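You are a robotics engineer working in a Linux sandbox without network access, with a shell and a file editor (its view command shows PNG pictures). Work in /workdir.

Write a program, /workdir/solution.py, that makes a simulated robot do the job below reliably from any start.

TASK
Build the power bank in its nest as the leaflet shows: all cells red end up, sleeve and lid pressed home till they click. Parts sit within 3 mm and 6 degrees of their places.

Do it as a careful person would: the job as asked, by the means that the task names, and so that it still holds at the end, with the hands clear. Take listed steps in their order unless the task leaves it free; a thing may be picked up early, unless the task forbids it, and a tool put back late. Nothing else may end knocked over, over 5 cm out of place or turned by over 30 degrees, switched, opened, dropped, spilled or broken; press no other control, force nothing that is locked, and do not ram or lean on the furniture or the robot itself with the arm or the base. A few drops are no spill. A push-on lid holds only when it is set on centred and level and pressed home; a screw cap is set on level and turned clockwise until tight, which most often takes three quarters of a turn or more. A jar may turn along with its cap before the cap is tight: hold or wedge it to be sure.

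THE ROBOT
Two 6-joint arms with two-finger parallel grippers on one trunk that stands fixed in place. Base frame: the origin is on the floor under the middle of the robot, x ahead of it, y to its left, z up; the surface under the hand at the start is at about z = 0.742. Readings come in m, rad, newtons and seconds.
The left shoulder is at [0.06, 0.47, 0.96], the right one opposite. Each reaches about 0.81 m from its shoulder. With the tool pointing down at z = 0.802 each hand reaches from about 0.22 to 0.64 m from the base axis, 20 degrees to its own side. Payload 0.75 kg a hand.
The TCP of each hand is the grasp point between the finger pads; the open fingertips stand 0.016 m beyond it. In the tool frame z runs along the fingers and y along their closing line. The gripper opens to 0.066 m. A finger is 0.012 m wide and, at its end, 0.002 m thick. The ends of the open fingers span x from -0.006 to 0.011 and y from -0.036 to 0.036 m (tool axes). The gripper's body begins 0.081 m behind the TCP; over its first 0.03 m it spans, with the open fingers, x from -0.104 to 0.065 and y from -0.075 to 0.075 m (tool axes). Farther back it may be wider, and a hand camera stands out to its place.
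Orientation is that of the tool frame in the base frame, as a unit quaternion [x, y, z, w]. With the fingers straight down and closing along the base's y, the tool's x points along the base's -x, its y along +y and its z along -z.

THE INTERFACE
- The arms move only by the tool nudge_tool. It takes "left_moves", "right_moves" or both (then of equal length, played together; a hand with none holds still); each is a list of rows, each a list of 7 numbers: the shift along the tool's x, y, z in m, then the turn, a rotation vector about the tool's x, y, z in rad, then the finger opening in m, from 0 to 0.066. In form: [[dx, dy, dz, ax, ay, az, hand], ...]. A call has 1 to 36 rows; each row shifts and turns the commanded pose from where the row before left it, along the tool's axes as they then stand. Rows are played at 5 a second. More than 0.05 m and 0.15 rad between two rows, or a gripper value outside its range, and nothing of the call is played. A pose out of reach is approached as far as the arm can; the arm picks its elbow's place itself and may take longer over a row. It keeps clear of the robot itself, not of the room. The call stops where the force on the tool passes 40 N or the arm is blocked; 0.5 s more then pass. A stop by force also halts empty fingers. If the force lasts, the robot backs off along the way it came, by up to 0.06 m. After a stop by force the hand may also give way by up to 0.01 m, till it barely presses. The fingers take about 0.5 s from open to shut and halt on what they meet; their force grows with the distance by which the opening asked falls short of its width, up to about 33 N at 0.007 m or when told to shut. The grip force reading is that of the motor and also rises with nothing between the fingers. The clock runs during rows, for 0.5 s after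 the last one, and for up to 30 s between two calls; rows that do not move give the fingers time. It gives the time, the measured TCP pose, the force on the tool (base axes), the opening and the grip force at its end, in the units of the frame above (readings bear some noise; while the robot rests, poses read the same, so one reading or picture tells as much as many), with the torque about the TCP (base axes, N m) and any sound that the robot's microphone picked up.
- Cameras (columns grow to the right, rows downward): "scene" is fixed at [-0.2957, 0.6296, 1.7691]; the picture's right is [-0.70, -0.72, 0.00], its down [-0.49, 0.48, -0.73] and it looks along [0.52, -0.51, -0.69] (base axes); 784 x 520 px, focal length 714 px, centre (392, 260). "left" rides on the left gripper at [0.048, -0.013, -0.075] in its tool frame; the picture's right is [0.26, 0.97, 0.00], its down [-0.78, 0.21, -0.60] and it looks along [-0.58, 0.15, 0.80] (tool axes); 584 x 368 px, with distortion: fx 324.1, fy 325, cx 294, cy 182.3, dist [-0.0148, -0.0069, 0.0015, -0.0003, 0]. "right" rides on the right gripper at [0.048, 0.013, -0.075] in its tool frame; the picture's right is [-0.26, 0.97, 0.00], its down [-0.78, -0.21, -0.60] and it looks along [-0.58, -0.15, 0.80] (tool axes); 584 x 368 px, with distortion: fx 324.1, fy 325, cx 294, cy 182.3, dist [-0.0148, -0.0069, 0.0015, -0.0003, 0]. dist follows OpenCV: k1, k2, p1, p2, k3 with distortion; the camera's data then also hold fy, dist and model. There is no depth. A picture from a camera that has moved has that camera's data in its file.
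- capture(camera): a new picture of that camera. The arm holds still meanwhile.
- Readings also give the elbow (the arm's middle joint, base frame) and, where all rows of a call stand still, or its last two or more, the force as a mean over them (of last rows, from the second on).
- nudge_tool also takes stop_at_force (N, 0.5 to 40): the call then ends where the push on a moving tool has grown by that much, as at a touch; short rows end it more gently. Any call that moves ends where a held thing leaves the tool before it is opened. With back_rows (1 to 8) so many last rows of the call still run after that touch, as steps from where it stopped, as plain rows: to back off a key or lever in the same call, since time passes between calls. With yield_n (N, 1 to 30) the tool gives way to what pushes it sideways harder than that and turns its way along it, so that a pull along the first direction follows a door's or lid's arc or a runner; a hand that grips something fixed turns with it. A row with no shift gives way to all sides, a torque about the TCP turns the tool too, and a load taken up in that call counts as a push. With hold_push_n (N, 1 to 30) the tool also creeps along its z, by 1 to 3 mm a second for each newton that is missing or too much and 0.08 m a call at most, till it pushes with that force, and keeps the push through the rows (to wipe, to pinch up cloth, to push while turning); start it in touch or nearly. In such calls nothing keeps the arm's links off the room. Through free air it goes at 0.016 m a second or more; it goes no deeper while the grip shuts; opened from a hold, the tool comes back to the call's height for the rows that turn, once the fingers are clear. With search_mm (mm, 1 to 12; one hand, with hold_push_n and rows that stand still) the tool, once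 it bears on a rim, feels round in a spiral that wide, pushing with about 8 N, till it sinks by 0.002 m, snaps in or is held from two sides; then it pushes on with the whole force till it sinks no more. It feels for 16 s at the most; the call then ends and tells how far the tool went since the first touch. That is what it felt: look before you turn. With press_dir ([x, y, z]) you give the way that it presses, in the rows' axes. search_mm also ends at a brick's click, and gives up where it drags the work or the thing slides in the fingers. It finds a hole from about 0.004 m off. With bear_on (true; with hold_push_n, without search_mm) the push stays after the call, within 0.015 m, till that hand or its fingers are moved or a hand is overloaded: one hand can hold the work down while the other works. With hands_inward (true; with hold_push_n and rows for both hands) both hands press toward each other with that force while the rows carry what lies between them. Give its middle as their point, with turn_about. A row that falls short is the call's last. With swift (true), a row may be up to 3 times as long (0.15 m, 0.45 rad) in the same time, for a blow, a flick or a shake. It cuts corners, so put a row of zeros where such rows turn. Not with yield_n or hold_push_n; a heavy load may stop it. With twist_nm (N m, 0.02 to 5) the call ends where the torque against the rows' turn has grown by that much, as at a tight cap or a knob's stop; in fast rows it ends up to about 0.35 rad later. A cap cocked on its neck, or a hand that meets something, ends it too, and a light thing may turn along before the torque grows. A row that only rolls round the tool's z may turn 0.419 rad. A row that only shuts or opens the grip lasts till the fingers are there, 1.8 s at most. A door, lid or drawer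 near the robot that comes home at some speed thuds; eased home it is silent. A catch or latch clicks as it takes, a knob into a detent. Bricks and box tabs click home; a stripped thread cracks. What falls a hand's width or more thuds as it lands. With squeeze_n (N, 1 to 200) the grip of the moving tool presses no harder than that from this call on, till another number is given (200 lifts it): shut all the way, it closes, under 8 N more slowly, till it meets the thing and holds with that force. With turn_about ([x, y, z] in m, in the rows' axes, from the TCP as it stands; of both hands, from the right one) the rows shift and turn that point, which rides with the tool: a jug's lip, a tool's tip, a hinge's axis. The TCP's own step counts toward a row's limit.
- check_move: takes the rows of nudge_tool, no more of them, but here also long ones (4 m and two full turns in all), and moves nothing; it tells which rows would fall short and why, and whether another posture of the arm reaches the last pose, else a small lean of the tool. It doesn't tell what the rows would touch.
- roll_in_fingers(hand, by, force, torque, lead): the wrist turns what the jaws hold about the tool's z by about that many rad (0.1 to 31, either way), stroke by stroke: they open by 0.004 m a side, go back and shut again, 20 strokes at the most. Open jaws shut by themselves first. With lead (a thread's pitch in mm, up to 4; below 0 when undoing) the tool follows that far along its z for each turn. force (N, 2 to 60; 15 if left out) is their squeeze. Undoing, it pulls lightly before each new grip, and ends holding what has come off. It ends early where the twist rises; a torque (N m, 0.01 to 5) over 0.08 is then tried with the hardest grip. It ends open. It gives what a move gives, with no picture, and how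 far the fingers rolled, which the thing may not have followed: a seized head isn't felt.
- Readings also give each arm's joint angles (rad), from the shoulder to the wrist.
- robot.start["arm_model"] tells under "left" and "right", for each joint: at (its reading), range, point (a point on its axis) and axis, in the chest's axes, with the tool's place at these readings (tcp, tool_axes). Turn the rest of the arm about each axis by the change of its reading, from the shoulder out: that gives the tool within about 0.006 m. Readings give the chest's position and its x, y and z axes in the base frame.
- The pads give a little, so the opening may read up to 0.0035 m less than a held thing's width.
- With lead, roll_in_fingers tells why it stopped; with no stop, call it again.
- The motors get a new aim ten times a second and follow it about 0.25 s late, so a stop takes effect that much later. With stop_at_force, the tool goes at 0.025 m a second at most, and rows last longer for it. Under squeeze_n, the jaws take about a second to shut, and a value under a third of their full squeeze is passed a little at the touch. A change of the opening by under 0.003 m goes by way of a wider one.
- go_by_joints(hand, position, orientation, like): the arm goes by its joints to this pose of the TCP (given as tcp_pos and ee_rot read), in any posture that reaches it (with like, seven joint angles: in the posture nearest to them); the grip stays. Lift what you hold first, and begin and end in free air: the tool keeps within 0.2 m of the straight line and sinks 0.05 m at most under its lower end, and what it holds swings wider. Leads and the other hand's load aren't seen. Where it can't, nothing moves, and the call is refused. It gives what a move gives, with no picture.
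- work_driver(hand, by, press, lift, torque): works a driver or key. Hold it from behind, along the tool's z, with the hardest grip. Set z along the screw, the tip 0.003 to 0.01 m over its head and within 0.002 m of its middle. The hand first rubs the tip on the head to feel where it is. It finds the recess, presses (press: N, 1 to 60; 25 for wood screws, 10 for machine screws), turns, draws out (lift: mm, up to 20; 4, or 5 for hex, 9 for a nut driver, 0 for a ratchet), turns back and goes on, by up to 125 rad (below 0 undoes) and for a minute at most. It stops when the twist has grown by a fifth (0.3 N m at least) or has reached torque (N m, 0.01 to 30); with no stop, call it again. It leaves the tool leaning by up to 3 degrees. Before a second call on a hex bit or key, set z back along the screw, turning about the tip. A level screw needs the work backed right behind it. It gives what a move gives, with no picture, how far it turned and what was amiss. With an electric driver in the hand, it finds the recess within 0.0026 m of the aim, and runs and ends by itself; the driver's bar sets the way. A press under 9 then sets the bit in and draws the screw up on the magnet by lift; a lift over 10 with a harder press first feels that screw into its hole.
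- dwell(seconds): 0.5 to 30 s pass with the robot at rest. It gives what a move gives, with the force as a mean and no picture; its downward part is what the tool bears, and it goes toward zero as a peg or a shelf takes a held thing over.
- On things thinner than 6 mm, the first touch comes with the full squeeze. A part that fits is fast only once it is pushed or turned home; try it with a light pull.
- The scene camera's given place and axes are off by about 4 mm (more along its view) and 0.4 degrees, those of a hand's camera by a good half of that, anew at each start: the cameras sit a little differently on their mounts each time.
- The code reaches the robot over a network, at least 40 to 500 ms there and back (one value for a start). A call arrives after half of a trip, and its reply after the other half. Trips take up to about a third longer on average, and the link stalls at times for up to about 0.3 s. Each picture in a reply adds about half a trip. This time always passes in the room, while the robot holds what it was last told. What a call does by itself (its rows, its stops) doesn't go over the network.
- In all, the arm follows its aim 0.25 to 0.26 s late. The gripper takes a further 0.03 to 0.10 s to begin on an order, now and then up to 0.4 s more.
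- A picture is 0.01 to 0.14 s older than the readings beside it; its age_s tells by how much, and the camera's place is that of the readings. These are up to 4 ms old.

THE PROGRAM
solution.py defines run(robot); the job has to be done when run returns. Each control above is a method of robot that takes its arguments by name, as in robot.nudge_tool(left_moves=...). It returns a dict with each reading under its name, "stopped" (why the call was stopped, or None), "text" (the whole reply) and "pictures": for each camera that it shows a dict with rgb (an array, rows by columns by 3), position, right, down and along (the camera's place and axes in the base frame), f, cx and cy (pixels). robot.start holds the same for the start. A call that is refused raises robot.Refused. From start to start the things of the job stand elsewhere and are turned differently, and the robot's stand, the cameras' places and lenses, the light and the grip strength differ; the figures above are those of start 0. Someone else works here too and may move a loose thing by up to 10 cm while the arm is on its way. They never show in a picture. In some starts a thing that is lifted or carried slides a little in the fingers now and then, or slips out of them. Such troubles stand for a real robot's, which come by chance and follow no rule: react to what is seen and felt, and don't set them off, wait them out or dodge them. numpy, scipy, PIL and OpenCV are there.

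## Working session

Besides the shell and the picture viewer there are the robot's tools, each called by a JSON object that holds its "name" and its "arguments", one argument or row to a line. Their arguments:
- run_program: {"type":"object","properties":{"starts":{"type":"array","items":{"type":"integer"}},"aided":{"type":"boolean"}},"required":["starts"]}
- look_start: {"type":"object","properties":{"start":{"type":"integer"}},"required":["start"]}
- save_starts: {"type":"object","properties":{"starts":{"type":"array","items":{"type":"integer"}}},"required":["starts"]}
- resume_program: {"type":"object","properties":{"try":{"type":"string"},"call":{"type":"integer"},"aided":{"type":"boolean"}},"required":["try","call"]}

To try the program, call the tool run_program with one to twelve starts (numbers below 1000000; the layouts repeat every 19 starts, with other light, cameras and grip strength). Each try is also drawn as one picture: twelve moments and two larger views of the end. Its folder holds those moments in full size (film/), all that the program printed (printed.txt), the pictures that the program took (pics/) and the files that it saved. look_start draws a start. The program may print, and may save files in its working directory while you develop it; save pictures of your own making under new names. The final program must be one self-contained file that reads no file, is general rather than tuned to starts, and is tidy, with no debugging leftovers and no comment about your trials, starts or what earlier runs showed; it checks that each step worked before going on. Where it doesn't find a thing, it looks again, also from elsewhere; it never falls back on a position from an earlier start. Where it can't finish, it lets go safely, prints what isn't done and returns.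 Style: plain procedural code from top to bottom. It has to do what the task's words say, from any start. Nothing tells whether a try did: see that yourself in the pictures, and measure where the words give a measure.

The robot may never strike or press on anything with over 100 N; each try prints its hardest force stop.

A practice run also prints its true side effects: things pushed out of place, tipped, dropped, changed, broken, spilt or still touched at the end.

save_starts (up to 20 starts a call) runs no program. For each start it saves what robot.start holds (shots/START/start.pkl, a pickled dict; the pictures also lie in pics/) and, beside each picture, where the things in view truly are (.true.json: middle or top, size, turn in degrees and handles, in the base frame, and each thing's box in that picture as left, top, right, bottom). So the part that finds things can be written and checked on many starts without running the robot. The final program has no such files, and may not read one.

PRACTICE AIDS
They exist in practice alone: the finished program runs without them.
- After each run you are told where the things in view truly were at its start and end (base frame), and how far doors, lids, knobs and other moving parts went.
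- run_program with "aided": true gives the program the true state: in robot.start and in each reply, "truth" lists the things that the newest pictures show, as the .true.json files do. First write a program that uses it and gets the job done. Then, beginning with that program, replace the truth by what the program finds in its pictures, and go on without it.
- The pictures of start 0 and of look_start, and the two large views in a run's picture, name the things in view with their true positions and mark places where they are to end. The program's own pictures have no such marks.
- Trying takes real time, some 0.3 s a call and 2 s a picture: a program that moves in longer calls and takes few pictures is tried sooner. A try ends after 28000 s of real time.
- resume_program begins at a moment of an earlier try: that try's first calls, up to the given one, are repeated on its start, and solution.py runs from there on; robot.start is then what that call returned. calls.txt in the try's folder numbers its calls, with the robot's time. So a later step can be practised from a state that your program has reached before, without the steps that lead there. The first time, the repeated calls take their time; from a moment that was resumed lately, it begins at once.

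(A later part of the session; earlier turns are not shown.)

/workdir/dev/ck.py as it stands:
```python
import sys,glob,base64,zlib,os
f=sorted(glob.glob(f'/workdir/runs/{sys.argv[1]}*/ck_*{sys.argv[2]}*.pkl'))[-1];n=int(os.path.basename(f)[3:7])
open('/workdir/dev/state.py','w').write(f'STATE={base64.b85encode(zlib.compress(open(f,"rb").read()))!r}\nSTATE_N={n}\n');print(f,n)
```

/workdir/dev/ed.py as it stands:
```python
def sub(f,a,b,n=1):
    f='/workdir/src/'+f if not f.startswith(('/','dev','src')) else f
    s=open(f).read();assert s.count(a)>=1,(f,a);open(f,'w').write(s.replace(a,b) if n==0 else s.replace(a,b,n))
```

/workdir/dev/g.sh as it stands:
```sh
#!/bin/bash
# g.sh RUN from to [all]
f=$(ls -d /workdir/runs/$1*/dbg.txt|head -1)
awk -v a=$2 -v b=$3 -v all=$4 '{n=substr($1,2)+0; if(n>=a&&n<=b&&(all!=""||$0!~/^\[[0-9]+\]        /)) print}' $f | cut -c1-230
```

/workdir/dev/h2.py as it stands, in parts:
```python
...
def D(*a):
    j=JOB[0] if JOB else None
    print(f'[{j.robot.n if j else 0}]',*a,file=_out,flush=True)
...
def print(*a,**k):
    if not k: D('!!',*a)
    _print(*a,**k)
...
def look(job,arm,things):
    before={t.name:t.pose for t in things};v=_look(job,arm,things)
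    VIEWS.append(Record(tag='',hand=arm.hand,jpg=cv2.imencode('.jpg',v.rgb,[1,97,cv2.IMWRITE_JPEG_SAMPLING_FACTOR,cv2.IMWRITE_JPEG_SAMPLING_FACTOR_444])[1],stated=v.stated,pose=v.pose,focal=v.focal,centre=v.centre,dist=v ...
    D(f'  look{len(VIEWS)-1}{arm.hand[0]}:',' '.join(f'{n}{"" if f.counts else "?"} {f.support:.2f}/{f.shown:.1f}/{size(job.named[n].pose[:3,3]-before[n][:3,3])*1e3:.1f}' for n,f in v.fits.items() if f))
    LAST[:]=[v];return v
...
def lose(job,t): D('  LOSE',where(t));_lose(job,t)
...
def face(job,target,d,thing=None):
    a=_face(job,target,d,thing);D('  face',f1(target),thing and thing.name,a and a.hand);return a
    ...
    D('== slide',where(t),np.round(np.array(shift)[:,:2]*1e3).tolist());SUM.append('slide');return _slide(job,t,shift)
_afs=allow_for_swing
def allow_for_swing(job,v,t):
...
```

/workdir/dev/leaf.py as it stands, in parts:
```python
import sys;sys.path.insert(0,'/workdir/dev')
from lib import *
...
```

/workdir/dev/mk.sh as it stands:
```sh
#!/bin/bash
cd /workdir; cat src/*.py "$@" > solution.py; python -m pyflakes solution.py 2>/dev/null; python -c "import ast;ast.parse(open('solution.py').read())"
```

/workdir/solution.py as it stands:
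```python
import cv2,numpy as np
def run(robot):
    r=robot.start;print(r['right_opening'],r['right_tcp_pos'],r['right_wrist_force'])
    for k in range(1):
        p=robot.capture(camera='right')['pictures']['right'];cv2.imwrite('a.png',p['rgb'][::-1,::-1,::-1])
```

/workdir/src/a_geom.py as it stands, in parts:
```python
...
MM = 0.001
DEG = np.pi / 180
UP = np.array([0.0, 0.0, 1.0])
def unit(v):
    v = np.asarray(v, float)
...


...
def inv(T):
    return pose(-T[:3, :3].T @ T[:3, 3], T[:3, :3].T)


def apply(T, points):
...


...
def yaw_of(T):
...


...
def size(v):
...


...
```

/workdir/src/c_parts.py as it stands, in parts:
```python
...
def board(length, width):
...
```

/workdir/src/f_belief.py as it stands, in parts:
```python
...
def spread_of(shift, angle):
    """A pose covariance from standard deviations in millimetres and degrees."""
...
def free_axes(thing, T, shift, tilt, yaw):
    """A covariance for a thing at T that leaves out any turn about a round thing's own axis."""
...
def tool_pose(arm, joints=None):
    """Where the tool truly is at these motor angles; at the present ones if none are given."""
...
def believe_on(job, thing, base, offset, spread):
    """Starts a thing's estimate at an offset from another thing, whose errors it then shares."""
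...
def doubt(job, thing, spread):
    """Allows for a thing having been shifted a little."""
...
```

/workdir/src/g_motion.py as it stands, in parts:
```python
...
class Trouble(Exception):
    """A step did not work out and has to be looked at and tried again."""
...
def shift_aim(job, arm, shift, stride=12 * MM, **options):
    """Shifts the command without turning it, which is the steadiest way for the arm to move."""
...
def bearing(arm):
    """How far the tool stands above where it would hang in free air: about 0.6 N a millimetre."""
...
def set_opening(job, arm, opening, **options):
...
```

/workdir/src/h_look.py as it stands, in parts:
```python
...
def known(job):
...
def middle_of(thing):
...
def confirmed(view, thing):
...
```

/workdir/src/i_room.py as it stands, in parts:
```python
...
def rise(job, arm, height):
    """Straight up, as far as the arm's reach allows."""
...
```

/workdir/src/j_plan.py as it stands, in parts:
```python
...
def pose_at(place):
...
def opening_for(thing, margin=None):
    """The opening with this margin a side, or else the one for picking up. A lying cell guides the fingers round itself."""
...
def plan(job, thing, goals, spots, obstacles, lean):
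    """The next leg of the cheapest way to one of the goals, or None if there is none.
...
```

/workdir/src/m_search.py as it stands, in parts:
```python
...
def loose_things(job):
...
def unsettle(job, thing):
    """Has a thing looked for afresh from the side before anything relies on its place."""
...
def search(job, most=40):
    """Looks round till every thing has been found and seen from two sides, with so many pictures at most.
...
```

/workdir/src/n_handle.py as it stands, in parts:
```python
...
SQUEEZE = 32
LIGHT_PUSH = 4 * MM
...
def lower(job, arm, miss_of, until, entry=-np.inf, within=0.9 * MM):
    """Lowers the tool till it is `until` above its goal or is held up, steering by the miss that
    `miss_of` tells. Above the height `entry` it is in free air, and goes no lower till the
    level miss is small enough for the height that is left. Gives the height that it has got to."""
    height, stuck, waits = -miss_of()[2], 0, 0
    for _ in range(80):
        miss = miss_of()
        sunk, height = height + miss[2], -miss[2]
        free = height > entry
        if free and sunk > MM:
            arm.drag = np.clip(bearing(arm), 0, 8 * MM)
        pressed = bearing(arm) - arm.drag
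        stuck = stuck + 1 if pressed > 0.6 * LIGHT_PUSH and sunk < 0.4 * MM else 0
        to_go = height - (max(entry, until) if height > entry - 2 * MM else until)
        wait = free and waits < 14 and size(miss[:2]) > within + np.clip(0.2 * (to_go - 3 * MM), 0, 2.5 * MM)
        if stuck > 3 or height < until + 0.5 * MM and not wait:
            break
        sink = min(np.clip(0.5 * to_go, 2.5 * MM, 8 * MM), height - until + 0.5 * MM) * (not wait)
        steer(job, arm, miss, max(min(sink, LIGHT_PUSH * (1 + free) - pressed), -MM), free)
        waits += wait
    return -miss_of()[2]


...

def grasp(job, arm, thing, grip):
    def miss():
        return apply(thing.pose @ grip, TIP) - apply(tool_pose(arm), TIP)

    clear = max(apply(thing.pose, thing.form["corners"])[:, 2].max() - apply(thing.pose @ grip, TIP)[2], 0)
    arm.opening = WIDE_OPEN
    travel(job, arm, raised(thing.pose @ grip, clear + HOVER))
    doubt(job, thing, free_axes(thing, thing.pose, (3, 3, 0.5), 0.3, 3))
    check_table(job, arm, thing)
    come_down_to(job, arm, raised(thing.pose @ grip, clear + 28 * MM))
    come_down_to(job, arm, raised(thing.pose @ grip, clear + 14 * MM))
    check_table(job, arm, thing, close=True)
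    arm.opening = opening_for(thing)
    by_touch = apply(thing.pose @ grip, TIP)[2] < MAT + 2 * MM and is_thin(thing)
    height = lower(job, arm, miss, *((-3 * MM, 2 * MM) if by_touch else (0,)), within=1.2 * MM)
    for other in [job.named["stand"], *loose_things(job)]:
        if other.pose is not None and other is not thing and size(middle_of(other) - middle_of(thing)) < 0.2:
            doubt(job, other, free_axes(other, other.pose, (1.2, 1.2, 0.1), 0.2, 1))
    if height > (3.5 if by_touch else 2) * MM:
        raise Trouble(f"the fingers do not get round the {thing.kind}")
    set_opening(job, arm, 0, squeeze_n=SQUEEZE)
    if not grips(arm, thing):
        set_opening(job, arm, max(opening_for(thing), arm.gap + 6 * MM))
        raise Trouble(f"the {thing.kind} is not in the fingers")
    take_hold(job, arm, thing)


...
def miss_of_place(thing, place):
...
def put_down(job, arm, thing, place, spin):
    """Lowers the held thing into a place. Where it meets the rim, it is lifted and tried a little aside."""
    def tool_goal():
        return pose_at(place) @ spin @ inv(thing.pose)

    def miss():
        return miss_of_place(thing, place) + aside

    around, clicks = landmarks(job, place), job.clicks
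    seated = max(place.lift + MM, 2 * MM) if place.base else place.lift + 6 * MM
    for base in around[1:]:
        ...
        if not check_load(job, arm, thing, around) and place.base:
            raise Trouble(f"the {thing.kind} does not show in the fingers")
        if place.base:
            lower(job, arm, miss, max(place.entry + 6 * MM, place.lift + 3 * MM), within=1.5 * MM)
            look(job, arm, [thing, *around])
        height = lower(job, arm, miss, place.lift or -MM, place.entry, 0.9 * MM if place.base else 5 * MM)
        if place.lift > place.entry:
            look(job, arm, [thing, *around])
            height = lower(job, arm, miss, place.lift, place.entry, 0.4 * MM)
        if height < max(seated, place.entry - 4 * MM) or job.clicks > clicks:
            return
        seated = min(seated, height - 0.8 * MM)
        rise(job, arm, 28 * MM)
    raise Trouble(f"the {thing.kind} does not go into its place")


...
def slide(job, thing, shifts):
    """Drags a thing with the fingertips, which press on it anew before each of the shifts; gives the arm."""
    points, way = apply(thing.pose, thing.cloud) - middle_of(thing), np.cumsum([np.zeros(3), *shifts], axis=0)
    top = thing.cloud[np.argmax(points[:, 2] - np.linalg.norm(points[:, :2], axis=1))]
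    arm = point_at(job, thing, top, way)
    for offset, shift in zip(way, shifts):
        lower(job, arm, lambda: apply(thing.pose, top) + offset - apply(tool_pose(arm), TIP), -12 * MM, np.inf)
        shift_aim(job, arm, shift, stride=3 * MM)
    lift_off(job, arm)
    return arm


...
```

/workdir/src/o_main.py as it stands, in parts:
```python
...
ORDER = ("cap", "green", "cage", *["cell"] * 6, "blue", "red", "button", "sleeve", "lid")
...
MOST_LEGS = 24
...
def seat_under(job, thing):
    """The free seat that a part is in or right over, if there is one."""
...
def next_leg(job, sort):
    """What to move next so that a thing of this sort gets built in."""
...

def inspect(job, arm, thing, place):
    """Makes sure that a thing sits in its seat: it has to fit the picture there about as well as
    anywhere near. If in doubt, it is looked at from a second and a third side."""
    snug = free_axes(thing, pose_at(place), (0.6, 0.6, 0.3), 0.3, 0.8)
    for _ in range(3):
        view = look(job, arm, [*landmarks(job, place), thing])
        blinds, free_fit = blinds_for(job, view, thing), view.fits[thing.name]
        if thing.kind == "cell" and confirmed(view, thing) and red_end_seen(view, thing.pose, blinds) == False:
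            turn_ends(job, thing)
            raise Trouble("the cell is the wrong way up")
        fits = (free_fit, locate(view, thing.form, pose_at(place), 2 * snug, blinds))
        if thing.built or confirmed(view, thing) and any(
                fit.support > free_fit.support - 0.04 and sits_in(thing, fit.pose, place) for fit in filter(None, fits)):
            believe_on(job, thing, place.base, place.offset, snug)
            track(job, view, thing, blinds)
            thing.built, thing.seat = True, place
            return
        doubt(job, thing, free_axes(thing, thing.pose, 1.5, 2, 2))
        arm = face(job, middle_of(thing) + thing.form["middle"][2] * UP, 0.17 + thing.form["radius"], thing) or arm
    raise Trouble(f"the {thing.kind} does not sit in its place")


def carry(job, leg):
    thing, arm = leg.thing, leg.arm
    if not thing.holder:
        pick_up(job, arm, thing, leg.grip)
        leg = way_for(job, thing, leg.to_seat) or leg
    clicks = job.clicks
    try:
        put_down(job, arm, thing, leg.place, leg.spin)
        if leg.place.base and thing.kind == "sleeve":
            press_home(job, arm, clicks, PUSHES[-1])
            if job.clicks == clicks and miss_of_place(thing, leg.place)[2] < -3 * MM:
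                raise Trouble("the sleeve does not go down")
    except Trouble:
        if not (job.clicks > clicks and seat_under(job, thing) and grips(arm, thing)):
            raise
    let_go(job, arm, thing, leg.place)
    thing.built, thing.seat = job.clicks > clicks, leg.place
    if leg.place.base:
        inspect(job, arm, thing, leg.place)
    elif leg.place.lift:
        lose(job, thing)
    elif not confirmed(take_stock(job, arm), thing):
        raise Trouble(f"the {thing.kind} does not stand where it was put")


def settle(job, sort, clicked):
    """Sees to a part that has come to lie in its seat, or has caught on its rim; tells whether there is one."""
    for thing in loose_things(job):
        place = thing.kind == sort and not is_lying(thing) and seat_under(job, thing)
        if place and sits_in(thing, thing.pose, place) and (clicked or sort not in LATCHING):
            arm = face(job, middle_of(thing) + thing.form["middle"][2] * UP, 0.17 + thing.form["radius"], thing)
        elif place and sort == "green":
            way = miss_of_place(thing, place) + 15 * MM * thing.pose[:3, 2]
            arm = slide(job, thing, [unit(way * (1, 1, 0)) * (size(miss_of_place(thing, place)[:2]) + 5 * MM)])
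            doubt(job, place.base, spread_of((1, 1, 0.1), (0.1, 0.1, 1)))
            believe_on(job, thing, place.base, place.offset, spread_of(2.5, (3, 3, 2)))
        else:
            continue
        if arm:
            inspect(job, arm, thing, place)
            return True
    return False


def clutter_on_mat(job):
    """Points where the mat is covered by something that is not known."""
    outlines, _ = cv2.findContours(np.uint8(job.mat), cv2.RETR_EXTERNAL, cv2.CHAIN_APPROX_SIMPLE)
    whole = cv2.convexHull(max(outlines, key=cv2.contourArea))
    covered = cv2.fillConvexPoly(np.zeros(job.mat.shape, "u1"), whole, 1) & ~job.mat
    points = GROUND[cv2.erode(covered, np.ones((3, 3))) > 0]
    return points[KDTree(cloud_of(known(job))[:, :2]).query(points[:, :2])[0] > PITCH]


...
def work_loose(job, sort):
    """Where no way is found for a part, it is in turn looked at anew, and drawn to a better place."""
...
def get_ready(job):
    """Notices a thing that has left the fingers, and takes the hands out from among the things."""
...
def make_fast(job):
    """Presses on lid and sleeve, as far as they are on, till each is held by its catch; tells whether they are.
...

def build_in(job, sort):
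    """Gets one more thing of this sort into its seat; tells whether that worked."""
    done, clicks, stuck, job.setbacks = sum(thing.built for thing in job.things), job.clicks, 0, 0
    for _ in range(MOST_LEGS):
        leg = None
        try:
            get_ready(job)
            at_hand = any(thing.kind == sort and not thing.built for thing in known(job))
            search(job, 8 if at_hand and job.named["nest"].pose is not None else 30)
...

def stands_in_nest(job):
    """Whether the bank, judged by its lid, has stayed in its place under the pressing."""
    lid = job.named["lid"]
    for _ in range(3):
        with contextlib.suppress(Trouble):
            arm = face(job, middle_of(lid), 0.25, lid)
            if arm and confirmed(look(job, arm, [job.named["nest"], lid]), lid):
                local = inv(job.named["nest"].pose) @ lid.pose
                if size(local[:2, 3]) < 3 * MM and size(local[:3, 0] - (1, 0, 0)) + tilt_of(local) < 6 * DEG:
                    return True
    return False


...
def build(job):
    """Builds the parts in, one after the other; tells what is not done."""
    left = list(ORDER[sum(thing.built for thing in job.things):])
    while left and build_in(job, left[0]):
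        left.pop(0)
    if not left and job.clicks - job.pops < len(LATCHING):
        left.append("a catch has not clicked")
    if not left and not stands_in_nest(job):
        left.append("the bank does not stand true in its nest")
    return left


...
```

```bash
cd /workdir; python - <<'E'
import sys;sys.path.insert(0,'/workdir/dev')
from ed import sub
sub('n_handle.py','''    level miss is small enough for the height that is left. Gives the height that it has got to."""''',
'''    level miss is small enough for the height that is left. Steering makes the tool sag, so it ends
    once the tool is too low. Gives the height that it has got to."""''')
sub('n_handle.py','''        if stuck > 3 or height < until + 0.5 * MM and not wait:
''','''        if stuck > 3 or height < until + (-1.5 if wait else 0.5) * MM:
''')
sub('n_handle.py','''            height = lower(job, arm, miss, place.lift, place.entry, 0.4 * MM)
        if height < max(seated, place.entry - 4 * MM) or job.clicks > clicks:
            return
''','''            if abs(lower(job, arm, miss, place.lift, place.entry, 0.4 * MM) - place.lift) < 3 * MM:
                return
        elif height < max(seated, place.entry - 4 * MM) or job.clicks > clicks:
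            return
''')
sub('n_handle.py','''    """Lowers the held thing into a place. Where it meets the rim, it is lifted and tried a little aside."""''',
'''    """Lowers the held thing into a place. Where it meets the rim, it is lifted and tried a little aside.
    A thing that is let go above the rim has to be high enough for the opening fingers to miss that."""''')
sub('n_handle.py','''def grasp(job, arm, thing, grip):
    def miss():''','''def reach_round(job, arm, thing, grip):
    """Takes the open fingers down to either side of a thing."""
    def miss():''')
sub('n_handle.py','''        raise Trouble(f"the fingers do not get round the {thing.kind}")
    set_opening''','''        raise Trouble(f"the fingers do not get round the {thing.kind}")


def grasp(job, arm, thing, grip):
    reach_round(job, arm, thing, grip)
    set_opening''')
sub('n_handle.py','''    """Drags a thing with the fingertips, which press on it anew before each of the shifts; gives the arm."""''',
'''    """Drags a thing with the fingertips, which bear on it lightly, till they have made each of the shifts
    or are held up; gives the arm."""''')
sub('n_handle.py','''    for offset, shift in zip(way, shifts):
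        lower(job, arm, lambda: apply(thing.pose, top) + offset - apply(tool_pose(arm), TIP), -12 * MM, np.inf)
        shift_aim(job, arm, shift, stride=3 * MM)
''','''    for shift in shifts:
        lower(job, arm, lambda: (apply(thing.pose, top) - apply(tool_pose(arm), TIP)) * UP, -12 * MM, np.inf)
        goal = tool_pose(arm)[:3, 3] + shift
        for _ in range(int(size(shift) / (3 * MM)) + 5):
            if (goal - tool_pose(arm)[:3, 3]) @ shift > 0:
                shift_aim(job, arm, 3 * MM * unit(shift) + 0.5 * (bearing(arm) - arm.drag - LIGHT_PUSH) * UP)
''')
sub('o_main.py','''(size(miss_of_place(thing, place)[:2]) + 5 * MM)])''','''(size(miss_of_place(thing, place)[:2]) + 3 * MM)])''')
sub('o_main.py','''def clutter_on_mat(job):''','''def square_up(job, board, button):
    """Setting the button down may twist the red board on its pins, so far that the lid would catch
    on it. The jaws, closed on the board where it lies, turn it back."""
    for _ in range(3):
        doubt(job, board, spread_of((0.5, 0.5, 0), (0, 0, 2.5)))
        arm = face(job, middle_of(board), 0.2, board)
        if not (arm and confirmed(look(job, arm, [job.named["nest"], board]), board)):
            continue
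        if abs(yaw_of(inv(pose_at(board.seat)) @ board.pose)) < 1.5 * DEG:
            return
        believe_on(job, board, board.seat.base, board.seat.offset, spread_of(0.3, 0.3))
        leg = plan(job, board, [board.seat], [], known(job), np.eye(4))
        if leg:
            reach_round(job, leg.arm, board, leg.grip)
            for opening in (board.width - 4 * MM, opening_for(board)):
                set_opening(job, leg.arm, opening, squeeze_n=SQUEEZE)
            rise(job, leg.arm, HOVER)
            set_opening(job, leg.arm, WIDE_OPEN)
            doubt(job, board, spread_of((1, 1, 0), (0, 0, 1.5)))
            believe_on(job, button, board, button.seat.offset, free_axes(button, button.pose, 1, 2, 2))
            button.built = False
            inspect(job, leg.arm, button, button.seat)


def clutter_on_mat(job):''')
sub('o_main.py','''                carry(job, leg)
        except Trouble as trouble:
            print(f"Setback: {trouble}.")
            job.setbacks += 1''','''                carry(job, leg)
            if sort == "button" and job.named[sort].built:
                square_up(job, job.named["red"], job.named[sort])
        except Trouble as trouble:
            print(f"Setback: {trouble}.")
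            job.setbacks += 1''')
sub('/workdir/dev/h2.py','''_afs=allow_for_swing''','''_sq=square_up
def square_up(job,b,t):
    D('== square');n=job.robot.n;_sq(job,b,t);y=yaw_of(inv(pose_at(b.seat))@b.pose)/DEG;D('  twist %.1f'%y);SUM.append('sq%d:%.1f'%(job.robot.n-n,y))
_afs=allow_for_swing''')
E
grep -n "def unit" -A4 src/a_geom.py; cat src/f_belief.py | sed -n '40,127p'; dev/g.sh 062_start113 0 520 | grep -v " way .* None" | sed -n '/== cap/,$p' | grep -v "load\|face" | cut -c1-170 | head -90
```

```text
22:def unit(v):
23-    v = np.asarray(v, float)
24-    return v / np.maximum(np.linalg.norm(v, axis=-1, keepdims=True), 1e-12)
25-
26-
    wobbled[..., :3, 3] -= arm.wobble[:3]
    wobbled[..., :3, :3] = turn(-arm.wobble[3:]) @ wobbled[..., :3, :3]
    return joints_for(arm.hand, inv(arm.base) @ wobbled) - arm.zeros


def pose_of(thing):
    """A thing's pose in the base frame. While it is held, its own record is in the tool frame."""
    return tool_pose(thing.holder) @ thing.pose if thing.holder else thing.pose


def tool_errors(job, arm, point):
    """How the filter's errors move a point that rides on the tool."""
    tool, J = jacobian(arm.hand, arm.joints + arm.zeros)
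    rows = np.zeros((6, len(job.spread)))
    X = carried_to(tool[:3, 3], point)
    rows[:, arm.slot:arm.slot + 24] = np.c_[X @ J, np.zeros((6, 6)), carried_to(SHOULDER[arm.hand], point), X]
    return rows


def errors_in_view(job, arm, thing):
    """How the filter's errors move a thing against this arm's camera."""
    point, tool = pose_of(thing)[:3, 3], tool_pose(arm)
    rows = -tool_errors(job, arm, point)
    rows[:, arm.slot + 6:arm.slot + 12] = -carried_to((tool @ arm.mount)[:3, 3], point) @ np.kron(np.eye(2), tool[:3, :3])
    if thing.holder:
        rows += tool_errors(job, thing.holder, point)
    if thing.slot is not None:
        axes = tool_pose(thing.holder)[:3, :3] if thing.holder else np.eye(3)
        rows[:, thing.slot:thing.slot + 6] = np.kron(np.eye(2), axes)
    return rows


def believe(job, thing, T, spread, holder=None):
    """Starts a thing's estimate anew."""
    own = slice(thing.slot, thing.slot + 6)
    thing.pose, thing.holder = T, holder
    job.spread[own, :] = job.spread[:, own] = 0
    job.spread[own, own] = spread


def believe_on(job, thing, base, offset, spread):
    """Starts a thing's estimate at an offset from another thing, whose errors it then shares."""
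    believe(job, thing, base.pose @ offset, spread)
    own, other = slice(thing.slot, thing.slot + 6), slice(base.slot, base.slot + 6)
    X = carried_to(base.pose[:3, 3], thing.pose[:3, 3])
    job.spread[own, :] += X @ job.spread[other, :]
    job.spread[:, own] += job.spread[:, other] @ X.T


def doubt(job, thing, spread):
    """Allows for a thing having been shifted a little."""
    job.spread[thing.slot:thing.slot + 6, thing.slot:thing.slot + 6] += spread


def set_joints(job, arm, joints):
    keep = np.exp(-size(joints - arm.joints) / 0.5)
    own = slice(arm.slot + 18, arm.slot + 24)
    arm.joints, arm.wobble = joints, arm.wobble * keep
    job.spread[own, :] *= keep
    job.spread[:, own] *= keep
    job.spread[own, own] += (1 - keep * keep) * WOBBLE


def correct(job, errors):
    for arm in job.arms.values():
        zeros, mount, base, wobble = errors[arm.slot:arm.slot + 24].reshape(4, 6)
        shoulder = pose(SHOULDER[arm.hand])
        arm.zeros, arm.mount, arm.wobble = arm.zeros + zeros, moved(arm.mount, mount), arm.wobble + wobble
        arm.base = moved(shoulder, base) @ inv(shoulder) @ arm.base
    for thing in job.things:
        if thing.pose is not None:
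            thing.pose = moved(thing.pose, errors[thing.slot:thing.slot + 6])


def absorb(job, view, thing, fit):
    """Takes a fit into the filter. A second pass and some added doubt make up for large corrections."""
    seen = inv(view.pose) @ fit.pose
    rows = errors_in_view(job, view.arm, thing)
    gain = job.spread @ rows.T @ np.linalg.inv(np.eye(6) + fit.knowledge @ rows @ job.spread @ rows.T)
    total = np.zeros(len(job.spread))
    for _ in range(2):
        miss = step_between(pose_of(thing), view.pose @ seen) + rows @ total
        errors = gain @ (fit.knowledge @ miss + fit.gradient) - total
        correct(job, errors)
        total += errors
        view.pose = tool_pose(view.arm) @ view.arm.mount
    job.spread -= gain @ fit.knowledge @ rows @ job.spread
    job.spread = (job.spread + job.spread.T) / 2 + np.diag((0.04 * total) ** 2)
[49] == cap at 416.6 -130.5 748.0 yaw 170 tilt 1 right final True t 88
[53]   look14r: nest 0.90/0.5/0.8 lid 0.96/0.9/0.8 green 0.84/1.0/0.7 blue 0.72/0.6/1.0 sleeve? 1.00/0.1/0.9 cap 0.69/0.7/1.8
[56]   look15r: nest? 0.83/0.1/0.2 lid 0.96/0.3/0.2 green 0.80/1.0/0.2 blue 0.74/0.8/0.2 sleeve 0.99/0.3/0.2 cap 0.62/1.0/0.3
[64]   look16r: 
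[64]   SWUNG 9.7 0.0 4.2 0.2 17.0 -0.3
[64]   held 9.1 0.0 3.2 0.2 16.9 -0.3 gap 0.0528
[67]   look17r: nest 0.81/0.4/0.2
[70]   look18r: nest 0.71/0.9/0.5
[75]   look19r: cap 0.94/1.0/0.1 nest 0.73/0.7/0.2
[90]   at -0.5 3.5 -0.2 0.9 0.1 0.9 lift 0.0 p 3.8
[97]   look20r: nest? 0.91/0.1/0.0 cap 0.52/0.6/3.7
[97]   sits False -0.6 2.8 2.4 2.3 0.7 1.3
[97]   sits False 0.7 -2.6 -0.2 -0.3 -0.7 -1.9
[100]   look21r: nest 0.89/0.7/0.0 cap 0.61/1.0/0.2
[100]   sits False -0.7 2.7 2.3 3.2 0.5 1.2
[103]   look22r: nest 0.93/0.7/0.1 cap 0.71/1.0/0.4
[103]   sits False -0.7 2.7 2.7 3.1 0.2 0.8
[106] !! Setback: the cap does not sit in its place.
[109]   look23l: nest 0.94/0.8/0.2 green 0.99/0.3/1.2 cap 0.76/1.0/1.2
[109]   sits False -1.2 3.5 3.2 3.7 0.1 1.2
[109]   way cap  seat  right cost 18.3 final True tilt 44 camup False tip 24.0 0.0 7.9 lift 0 to 551.7 -0.3 748.2 t 0.3
[109] == cap at 550.6 2.8 757.9 yaw -89 tilt 4 right final True t 179
[113]   look24r: nest 0.94/0.2/0.2 stand 0.94/0.7/0.1 cage 0.64/0.4/0.2 cap 0.62/0.6/1.6 cell 1 0.87/1.0/0.7 cell 2 0.82/0.9/0.5 cell 3 0.73/0.8/0.3 cell 4 0.89/0.2/0.4 c
[116]   look25r: nest 0.84/0.6/0.1 stand 0.85/0.7/0.1 cage 0.66/0.4/0.3 cap 0.60/1.0/0.1 cell 1 0.92/1.0/0.1 cell 2 0.94/0.9/0.3 cell 3 0.87/0.7/0.1 cell 5 0.80/1.0/0.6 c
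[139]   look26r: 
[139]   held -0.6 0.5 0.9 -1.2 0.4 -0.4 gap 0.0528
[139]   way cap held seat  right cost 5.9 final True tilt 44 camup False tip 25.1 -0.1 8.0 lift 0 to 551.5 -0.3 748.2 t 0.2
[142]   look27r: nest 0.88/0.5/0.0
[142]   SWUNG 10.5 -0.2 5.5 0.3 18.2 -0.6
[145]   look28r: nest 0.76/0.8/0.1
[150]   look29r: cap 0.90/1.0/0.1 nest 0.74/0.7/0.1
[155]   at -0.6 -1.0 -0.5 -0.2 0.0 0.2 lift 0.0 p -4.0
[162]   look30r: nest? 0.95/0.1/0.0 cap 0.55/0.6/1.4
[162]   sits True -0.0 -1.4 0.0 -0.6 0.7 0.4
[162]   way green  seat  right cost 12.3 final True tilt 44 camup False tip -16.0 0.0 1.9 lift 13 to 551.4 0.2 755.5 t 0.2
[162] == green at 566.9 -171.6 755.1 yaw 88 tilt 0 right final True t 241
[165]   look31r: nest 0.84/0.7/0.1 stand 0.90/0.8/0.2 cage 0.68/0.5/0.3 green 0.94/0.9/0.6 cell 1 0.87/0.9/0.3 cell 2 0.75/0.7/0.3 cell 3 0.91/0.8/0.2 cell 5 0.81/1.0/2.3
[168]   look32r: nest 0.84/0.7/0.1 stand 0.77/0.8/0.1 cage 0.77/0.5/0.1 green 0.89/1.0/0.3 cell 1 0.94/0.9/0.2 cell 2 0.81/0.6/0.2 cell 3 0.96/0.7/0.0 cell 5 0.89/1.0/0.3
[175]   look33r: 
[175]   held -1.4 -0.3 0.1 0.1 -0.2 -0.1 gap 0.0445
[175]   way green held seat  right cost 9.0 final True tilt 44 camup False tip -17.1 0.4 1.1 lift 13 to 551.4 0.1 755.5 t 0.2
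[178]   look34r: nest 0.92/0.3/0.0 cap 0.58/0.6/0.4
[181]   look35r: nest 0.87/0.4/0.0 cap 0.67/0.5/0.5
[187]   look36r: green 0.80/0.9/0.0 nest 0.85/0.5/0.0 cap 0.68/0.5/0.1
[195]   look37r: green 0.79/0.9/0.0 nest 0.83/0.5/0.1 cap 0.69/0.4/0.1
[209]   at -1.2 -0.4 8.8 -0.4 0.2 -0.4 lift 0.013000000000000001 p -11.2
[215]   look38r: nest 0.92/0.3/0.2 cap 0.61/0.5/0.3 green 0.95/0.7/0.8
[215]   sits True -0.0 -0.5 -0.2 0.2 -0.4 0.3
[215]   way cage  seat  left cost 11.5 final True tilt 44 camup False tip -24.0 0.0 21.4 lift 0 to 551.3 -0.3 757.1 t 0.2
[215] == cage at 463.4 342.3 782.5 yaw -3 tilt 0 left final True t 300
[219]   look39l: stand 0.98/0.7/0.3 cage 0.97/0.3/0.6 cell 1 0.81/1.0/0.2 cell 2 0.88/1.0/0.2 cell 3 0.78/0.8/0.4 cell 5? 0.90/0.1/0.2
[222]   look40l: stand 0.98/0.9/0.1 cage 0.93/0.7/0.6 cell 1 0.80/0.9/0.0 cell 2 0.80/0.9/0.1 cell 3 0.82/0.4/0.1
[242]   look41l: 
[242]   SWUNG 7.7 0.2 -0.2 0.0 10.7 0.2
[242]   held 6.2 0.1 -1.1 0.1 10.7 0.3 gap 0.045
[242]   way cage held seat  left cost 6.4 final True tilt 55 camup False tip -23.1 -0.2 21.0 lift 0 to 551.2 -0.2 757.1 t 0.1
[246]   look42l: nest? 0.88/0.1/0.2 cap 0.61/0.2/0.5
[249]   look43l: nest 0.87/0.3/0.0 cap 0.54/0.3/0.3
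[253]   look44l: cage 0.89/1.0/0.1 nest 0.82/0.4/0.3 cap 0.61/0.4/0.2
[264]   at 0.5 -2.7 1.3 -1.2 -0.3 0.3 lift 0.0 p 4.0
[271]   look45l: cage 0.94/0.9/6.4
[271]   sits False 0.4 -5.8 2.8 -2.7 -0.4 -0.0
[274]   look46l: nest? 0.99/0.1/0.0 cap? 0.64/0.1/0.0 cage 0.97/0.8/0.7
[274]   sits False 0.9 -6.2 2.5 -3.0 -0.6 -0.1
[278]   look47r: nest 0.89/0.2/0.0 cap? 0.30/0.1/0.0 cage 0.95/0.8/0.7
[278]   sits False 0.4 -6.2 3.1 -2.3 -0.3 0.1
[281] !! Setback: the cage does not sit in its place.
[284]   look48l: nest 0.95/0.3/0.1 stand? 1.00/0.0/0.1 cage 0.96/1.0/0.4
[284]   sits False 0.2 -6.1 3.4 -2.9 -0.6 -0.1
[284]   way cage  seat  right cost 9.9 final True tilt 44 camup True tip 16.0 -0.0 21.4 lift 0 to 551.4 -0.9 757.1 t 0.2
[284] == cage at 551.6 -5.0 800.2 yaw -90 tilt 3 right final True t 406
[288]   look49r: nest 0.89/0.8/0.2 cage 0.94/1.0/0.9 cell 6 0.79/1.0/0.4 button 0.76/1.0/0.1
[291]   look50r: nest 0.86/0.8/0.0 cage 0.95/1.0/0.1 cell 6 0.78/0.6/0.2 button 0.77/1.0/0.1
[306]   look51r: 
[306]   held 3.2 0.1 -3.6 -0.2 0.7 -0.5 gap 0.0449
[306]   way cage held seat  right cost 6.4 final True tilt 43 camup True tip 15.6 0.0 16.8 lift 0 to 551.2 -1.0 757.1 t 0.2
[309]   look52r: nest 0.98/0.4/0.0 cap 0.55/0.3/0.7
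[312]   look53r: nest 0.98/0.3/0.1 cap 0.59/0.3/0.2
[317]   look54r: cage 0.95/0.7/0.0 nest 0.94/0.3/0.0 cap 0.59/0.3/0.3
[330]   at 1.5 1.5 1.2 1.3 -0.3 -0.8 lift 0.0 p 3.9
[337]   look55r: nest 0.96/0.7/0.0 cap 0.70/0.3/0.2 cage 0.95/1.0/2.2
[337]   sits True 1.3 1.5 1.2 0.2 -0.0 -0.4
[337]   way cell 1  seat  left cost 6.4 final True tilt 30 camup False tip 1.4 -1.4 52.5 lift 10 to 541.0 22.3 759.1 t 0.6
[337]   way cell 2  seat  left cost 6.6 final True tilt 30 camup False tip 1.4 -1.4 52.5 lift 10 to 541.0 22.3 759.1 t 0.6
[337]   way cell 3  seat  left cost 6.2 final True tilt 30 camup False tip -0.0 -2.0 52.5 lift 10 to 541.0 22.3 759.1 t 0.6
[337]   way cell 4  seat  left cost 6.1 final True tilt 30 camup False tip 1.9 0.5 52.5 lift 10 to 541.0 22.3 759.1 t 0.6
[337]   way cell 5  seat  left cost 6.2 final True tilt 30 camup False tip 2.0 0.0 52.5 lift 10 to 541.0 22.3 759.1 t 0.6
[337]   way cell 6  seat  left cost 6.1 final True tilt 30 camup False tip 1.9 0.5 52.5 lift 10 to 541.0 22.3 759.1 t 0.6
[337] == cell 4 at 434.8 165.5 774.6 yaw 17 tilt 0 left final True t 469
[341]   look56l: stand 1.00/0.8/0.1 cell 1 0.84/1.0/0.9 cell 2 0.85/1.0/0.1 cell 3 0.73/0.8/1.4 cell 4 0.93/0.6/1.0 cell 5 0.88/1.0/2.5
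```

```bash
cd /workdir; python - <<'E'
import sys;sys.path.insert(0,'/workdir/dev')
from ed import sub
s=open('src/o_main.py').read()
a=s.index('def build_in(job, sort):');b=s.index('def stands_in_nest')
s=s[:a]+'''def built_things(job):
    return sorted((thing for thing in job.things if thing.built), key=lambda thing: ORDER.index(thing.kind))


def knocked_off(job):
    """Whether two pictures show that the part that was built in last has left its seat; it is then given up as lost."""
    parts = [thing for thing in job.things if thing.width]
    if not built_things(job) or job.clicks or any(thing.pose is None or thing.holder for thing in parts):
        return False
    top = built_things(job)[-1]
    for _ in range(2):
        arm = face_top(job, top)
        fit = arm and look(job, arm, [job.named["nest"], top]).fits[top.name]
        if not fit or fit.counts or fit.shown < 0.6:
            return False
    top.built, top.fallen = False, True
    lose(job, top)
    return True


def build_in(job, sort):
    """Gets one more thing of this sort into its seat, unless the one before has to be done again.
    Tells whether the work can go on."""
    done, clicks, stuck, job.setbacks = len(built_things(job)), job.clicks, 0, 0
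    for _ in range(MOST_LEGS):
        leg = None
        try:
            get_ready(job)
            at_hand = any(thing.kind == sort and not thing.built for thing in known(job))
            search(job, 8 if at_hand and job.named["nest"].pose is not None else 30)
            if job.named["nest"].pose is None:
                return False
            if job.setbacks and knocked_off(job):
                return True
            if job.setbacks % 4 == 3 or not settle(job, sort, job.clicks > clicks):
                leg = next_leg(job, sort)
                stuck = 0 if leg else stuck + 1
                if not leg:
                    work_loose(job, sort)
                    raise Trouble(f"no way is found to take the {sort} to its place")
                carry(job, leg)
            if sort == "button" and job.named[sort].built:
                square_up(job, job.named["red"], job.named[sort])
        except Trouble as trouble:
            print(f"Setback: {trouble}.")
            job.setbacks += 1
            for thing in loose_things(job):
                if thing is leg.thing if leg else thing.kind == sort and seat_under(job, thing):
                    unsettle(job, thing)
        if len(built_things(job)) > done:
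            if make_fast(job) or job.clicks > clicks:
                return True
            job.named[sort].built = False
            unsettle(job, job.named[sort])
        if stuck > 5:
            break
    return False


'''+s[b:]
s=s.replace('''    left = list(ORDER[sum(thing.built for thing in job.things):])
    while left and build_in(job, left[0]):
        left.pop(0)
''','''    for _ in range(2 * len(ORDER)):
        if len(built_things(job)) == len(ORDER) or not build_in(job, ORDER[len(built_things(job))]):
            break
    left = list(ORDER[len(built_things(job)):])
''')
s=s.replace('''face(job, middle_of(thing) + thing.form["middle"][2] * UP, 0.17 + thing.form["radius"], thing)''','face_top(job, thing)')
s=s.replace('''arm = face(job, middle_of(board), 0.2, board)''','arm = face_top(job, board)')
s=s.replace('''def inspect(job, arm, thing, place):''','''def face_top(job, thing):
    return face(job, middle_of(thing) + thing.form["middle"][2] * UP, 0.17 + thing.form["radius"], thing)


def inspect(job, arm, thing, place):''')
open('src/o_main.py','w').write(s)
sub('/workdir/dev/h2.py','''_afs=allow_for_swing''','''_ko=knocked_off
def knocked_off(job):
    r=_ko(job)
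    if r: D('== KNOCKED');SUM.append('KNOCKED')
    return r
_afs=allow_for_swing''')
E
grep -n "face_top" src/o_main.py; ls runs/062_start118 runs/062_start116| grep ck | tr '\n' ' '; python dev/ck.py 062_start118 0535; dev/mk.sh dev/h2.py dev/state.py
```

```text
169:def face_top(job, thing):
191:        arm = face_top(job, thing) or arm
225:            arm = face_top(job, thing)
244:        arm = face_top(job, board)
349:        arm = face_top(job, top)
ck_0054.pkl ck_0100.pkl ck_0149.pkl ck_0183.pkl ck_0214.pkl ck_0239.pkl ck_0270.pkl ck_0306.pkl ck_0337.pkl ck_0353.pkl ck_0362.pkl ck_0411.pkl ck_0457.pkl ck_0496.pkl ck_0539.pkl ck_0586.pkl ck_0635.pkl ck_0693.pkl ck_0735.pkl ck_0776.pkl ck_0813.pkl ck_0866.pkl ck_0903.pkl ck_0927.pkl ck_0928.pkl ck_0059.pkl ck_0100.pkl ck_0136.pkl ck_0193.pkl ck_0235.pkl ck_0279.pkl ck_0321.pkl ck_0365.pkl ck_0404.pkl ck_0444.pkl ck_0489.pkl ck_0535.pkl ck_0570.pkl ck_0623.pkl ck_0664.pkl ck_0688.pkl ck_0689.pkl /workdir/runs/062_start118/ck_0535.pkl 535
```

{"name": "resume_program", "arguments": {
  "try": "062_start118",
  "call": 535
}}

```text
start 118: the program ran to its end; ended at 1083 s after 187 calls; force stops 0; side effects: none; picture: runs/066_start118/film.png
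truly, at the start (base frame, m): bottom cap middle [0.348, 0.08, 0.749], turned -175.0 degrees; green contact board middle [0.46, -0.214, 0.756], turned -87.0 degrees; cell cage middle [0.352, 0.297, 0.782], turned -160.0 degrees; cell middle [0.605, 0.341, 0.772], turned -56.0 degrees; cell middle [0.465, 0.305, 0.779], turned -50.0 degrees; cell middle [0.282, 0.234, 0.774], turned 79.0 degrees; cell middle [0.392, 0.187, 0.774], turned -22.0 degrees; cell middle [0.283, 0.153, 0.774], turned 177.0 degrees; cell middle [0.302, -0.025, 0.774], turned -118.0 degrees; blue contact board middle [0.466, -0.314, 0.759], turned -87.0 degrees; red control board middle [0.472, -0.413, 0.76], turned -87.0 degrees; power button middle [0.317, -0.395, 0.748], turned -179.0 degrees; sleeve middle [0.34, -0.288, 0.781], turned 173.0 degrees; port lid middle [0.341, -0.14, 0.749], turned 29.0 degrees; cell stand middle [0.465, 0.245, 0.753], turned -90.0 degrees; leaflet middle [0.624, 0.0, 0.873], turned -90.0 degrees
truly, at the end (base frame, m): bottom cap middle [0.45, 0.0, 0.755], turned -90.0 degrees; red control board middle [0.45, -0.001, 0.836], turned -89.0 degrees; power button middle [0.438, -0.001, 0.84], turned 81.0 degrees; sleeve middle [0.45, 0.0, 0.795], turned 91.0 degrees; port lid middle [0.45, 0.0, 0.837], turned -89.0 degrees; charger middle [0.293, -0.675, 0.753], turned -90.0 degrees; board rest middle [0.466, -0.314, 0.748], turned -87.0 degrees; boxed phone middle [0.17, -0.675, 0.75], turned -88.0 degrees; cable box middle [0.39, -0.675, 0.749], turned -92.0 degrees; cell stand middle [0.464, 0.245, 0.753], turned -90.0 degrees
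left []
button sq28:1.4 sleeve <snap> [red -0.4 -0.7] lid P <snap> | calls 722 views 28 cpu 19 MB 185
```

```bash
cd /workdir; dev/g.sh 066_start118 565 600 all; grep "OFF sleeve" runs/066_start118/dbg.txt;  python dev/ck.py 062_start116 0149; dev/mk.sh dev/h2.py dev/state.py; cat >> solution.py <<'E'
ORDER=ORDER[:2]
E
```

```text
[565]        -0.5 0.4 -4.2 p -0.9 s 2.5 F 2.7 -8.7 4.2
[566]        -0.4 0.3 -2.4 p -0.2 s 1.7  3.4 -7.1 3.4
[567]   at 0.2 -0.4 0.6 0.0 0.3 -0.3 lift 0.0012 p -0.3
[573]   look6r: nest 0.87/0.4/0.1 red 0.87/0.9/0.4 button 0.80/1.0/0.8
[573]   sits True -0.7 0.4 -0.5 1.6 3.0 0.0
[573]   OFF button red 0.5 -0.0 83.1 yaw 1.7 0.89/0.9
[573]   OFF button button -11.2 0.1 86.6 yaw 0.4 0.76/1.0
[573] == square
[575]   face 456.0 2.6 842.0 red right
[576]   look7r: nest? 0.95/0.1/0.0 red 0.92/0.9/0.7
[580]   look8l: nest 0.88/0.6/0.0 stand 1.00/0.3/1.1 lid? 1.00/0.1/0.0
[583]   look9l: nest 0.97/0.4/0.0 stand 1.00/0.2/0.0
[583]        -0.6 -0.5 -22.3 p -1.9 s 8.0 F 3.7 -11.4 5.9
[584]        0.9 -0.5 -13.3 p -3.0 s 6.7 F -1.5 -8.9 -2.8
[585]        2.0 -1.4 -6.0 p -3.5 s 0.0 F 0.1 -7.9 -4.0
[586]        1.4 -0.6 -3.4 p -6.1 s 0.0 F 0.7 -9.9 -8.9
[587]        1.1 -0.2 -3.3 p -6.2 s 2.5 F 2.3 -8.7 -11.6
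[588]        0.6 0.2 -0.5 p -6.5 s 1.0 F 2.6 -10.8 -8.3
[589]        -0.1 1.0 -1.0 p -5.1 s 1.5 F 2.8 -8.7 -8.9
[590]        -0.4 1.3 -1.1 p -3.5 s 0.0 F 3.0 -9.1 -3.3
[591]        -1.1 1.4 -0.8 p -3.8 s 0.0 F 3.0 -12.7 1.7
[597]   look10l: nest 0.98/0.5/0.0 red 0.90/0.9/1.3 button 0.86/1.0/1.5
[597]   sits True -0.4 0.3 -1.1 -0.4 -0.9 -0.0
[597]   OFF button red 0.4 0.1 83.0 yaw 1.6 0.90/0.9
[597]   OFF button button -11.4 -0.0 86.6 yaw 1.6 0.88/1.0
[600]   face 455.9 2.6 842.0 red right
[663]   OFF sleeve red -0.4 -0.7 75.1 yaw 0.7 0.86/0.8
[663]   OFF sleeve button -12.2 -0.7 79.1 yaw 1.2 0.86/1.0
/workdir/runs/062_start116/ck_0149.pkl 149
```

{"name": "resume_program", "arguments": {
  "try": "062_start116",
  "call": 149
}}

```text
start 116: the program ran to its end; ended at 321 s after 68 calls; force stops 0; side effects: none; picture: runs/067_start116/film.png
truly, at the start (base frame, m): bottom cap middle [0.326, -0.039, 0.749], turned 22.0 degrees; green contact board middle [0.465, -0.22, 0.756], turned -90.0 degrees; cell cage middle [0.445, 0.407, 0.782], turned 91.0 degrees; cell middle [0.379, 0.336, 0.774], turned 134.0 degrees; cell middle [0.561, 0.253, 0.772], turned 169.0 degrees; cell middle [0.465, 0.215, 0.779], turned -10.0 degrees; cell middle [0.516, 0.182, 0.774], turned 95.0 degrees; cell middle [0.353, 0.045, 0.774], turned 109.0 degrees; cell middle [0.362, -0.142, 0.774], turned -126.0 degrees; blue contact board middle [0.465, -0.32, 0.759], turned -90.0 degrees; red control board middle [0.465, -0.42, 0.76], turned -90.0 degrees; power button middle [0.353, -0.194, 0.748], turned 164.0 degrees; sleeve middle [0.334, -0.413, 0.781], turned -106.0 degrees; port lid middle [0.352, -0.306, 0.749], turned 157.0 degrees; board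 rest middle [0.465, -0.32, 0.748], turned -90.0 degrees; cell stand middle [0.465, 0.195, 0.753], turned -90.0 degrees
truly, at the end (base frame, m): bottom cap middle [0.45, -0.051, 0.755], turned 90.0 degrees; green contact board middle [0.45, -0.051, 0.757], turned -90.0 degrees; cell cage middle [0.445, 0.407, 0.782], turned 91.0 degrees; cell middle [0.379, 0.336, 0.774], turned 134.0 degrees; cell middle [0.561, 0.253, 0.772], turned 169.0 degrees; cell middle [0.465, 0.215, 0.779], turned -10.0 degrees; cell middle [0.362, -0.142, 0.774], turned -126.0 degrees; blue contact board middle [0.465, -0.32, 0.759], turned -90.0 degrees; red control board middle [0.465, -0.42, 0.76], turned -90.0 degrees; power button middle [0.353, -0.194, 0.748], turned 164.0 degrees; sleeve middle [0.334, -0.413, 0.781], turned -106.0 degrees; port lid middle [0.352, -0.306, 0.749], turned 157.0 degrees; board rest middle [0.465, -0.32, 0.748], turned -90.0 degrees; charger middle [0.293, -0.725, 0.753], turned -90.0 degrees; boxed phone middle [0.17, -0.725, 0.75], turned -88.0 degrees; cable box middle [0.39, -0.725, 0.749], turned -92.0 degrees
Setback: the green does not sit in its place.
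left ['a catch has not clicked']
slide slide | calls 217 views 9 cpu 10 MB 180
```

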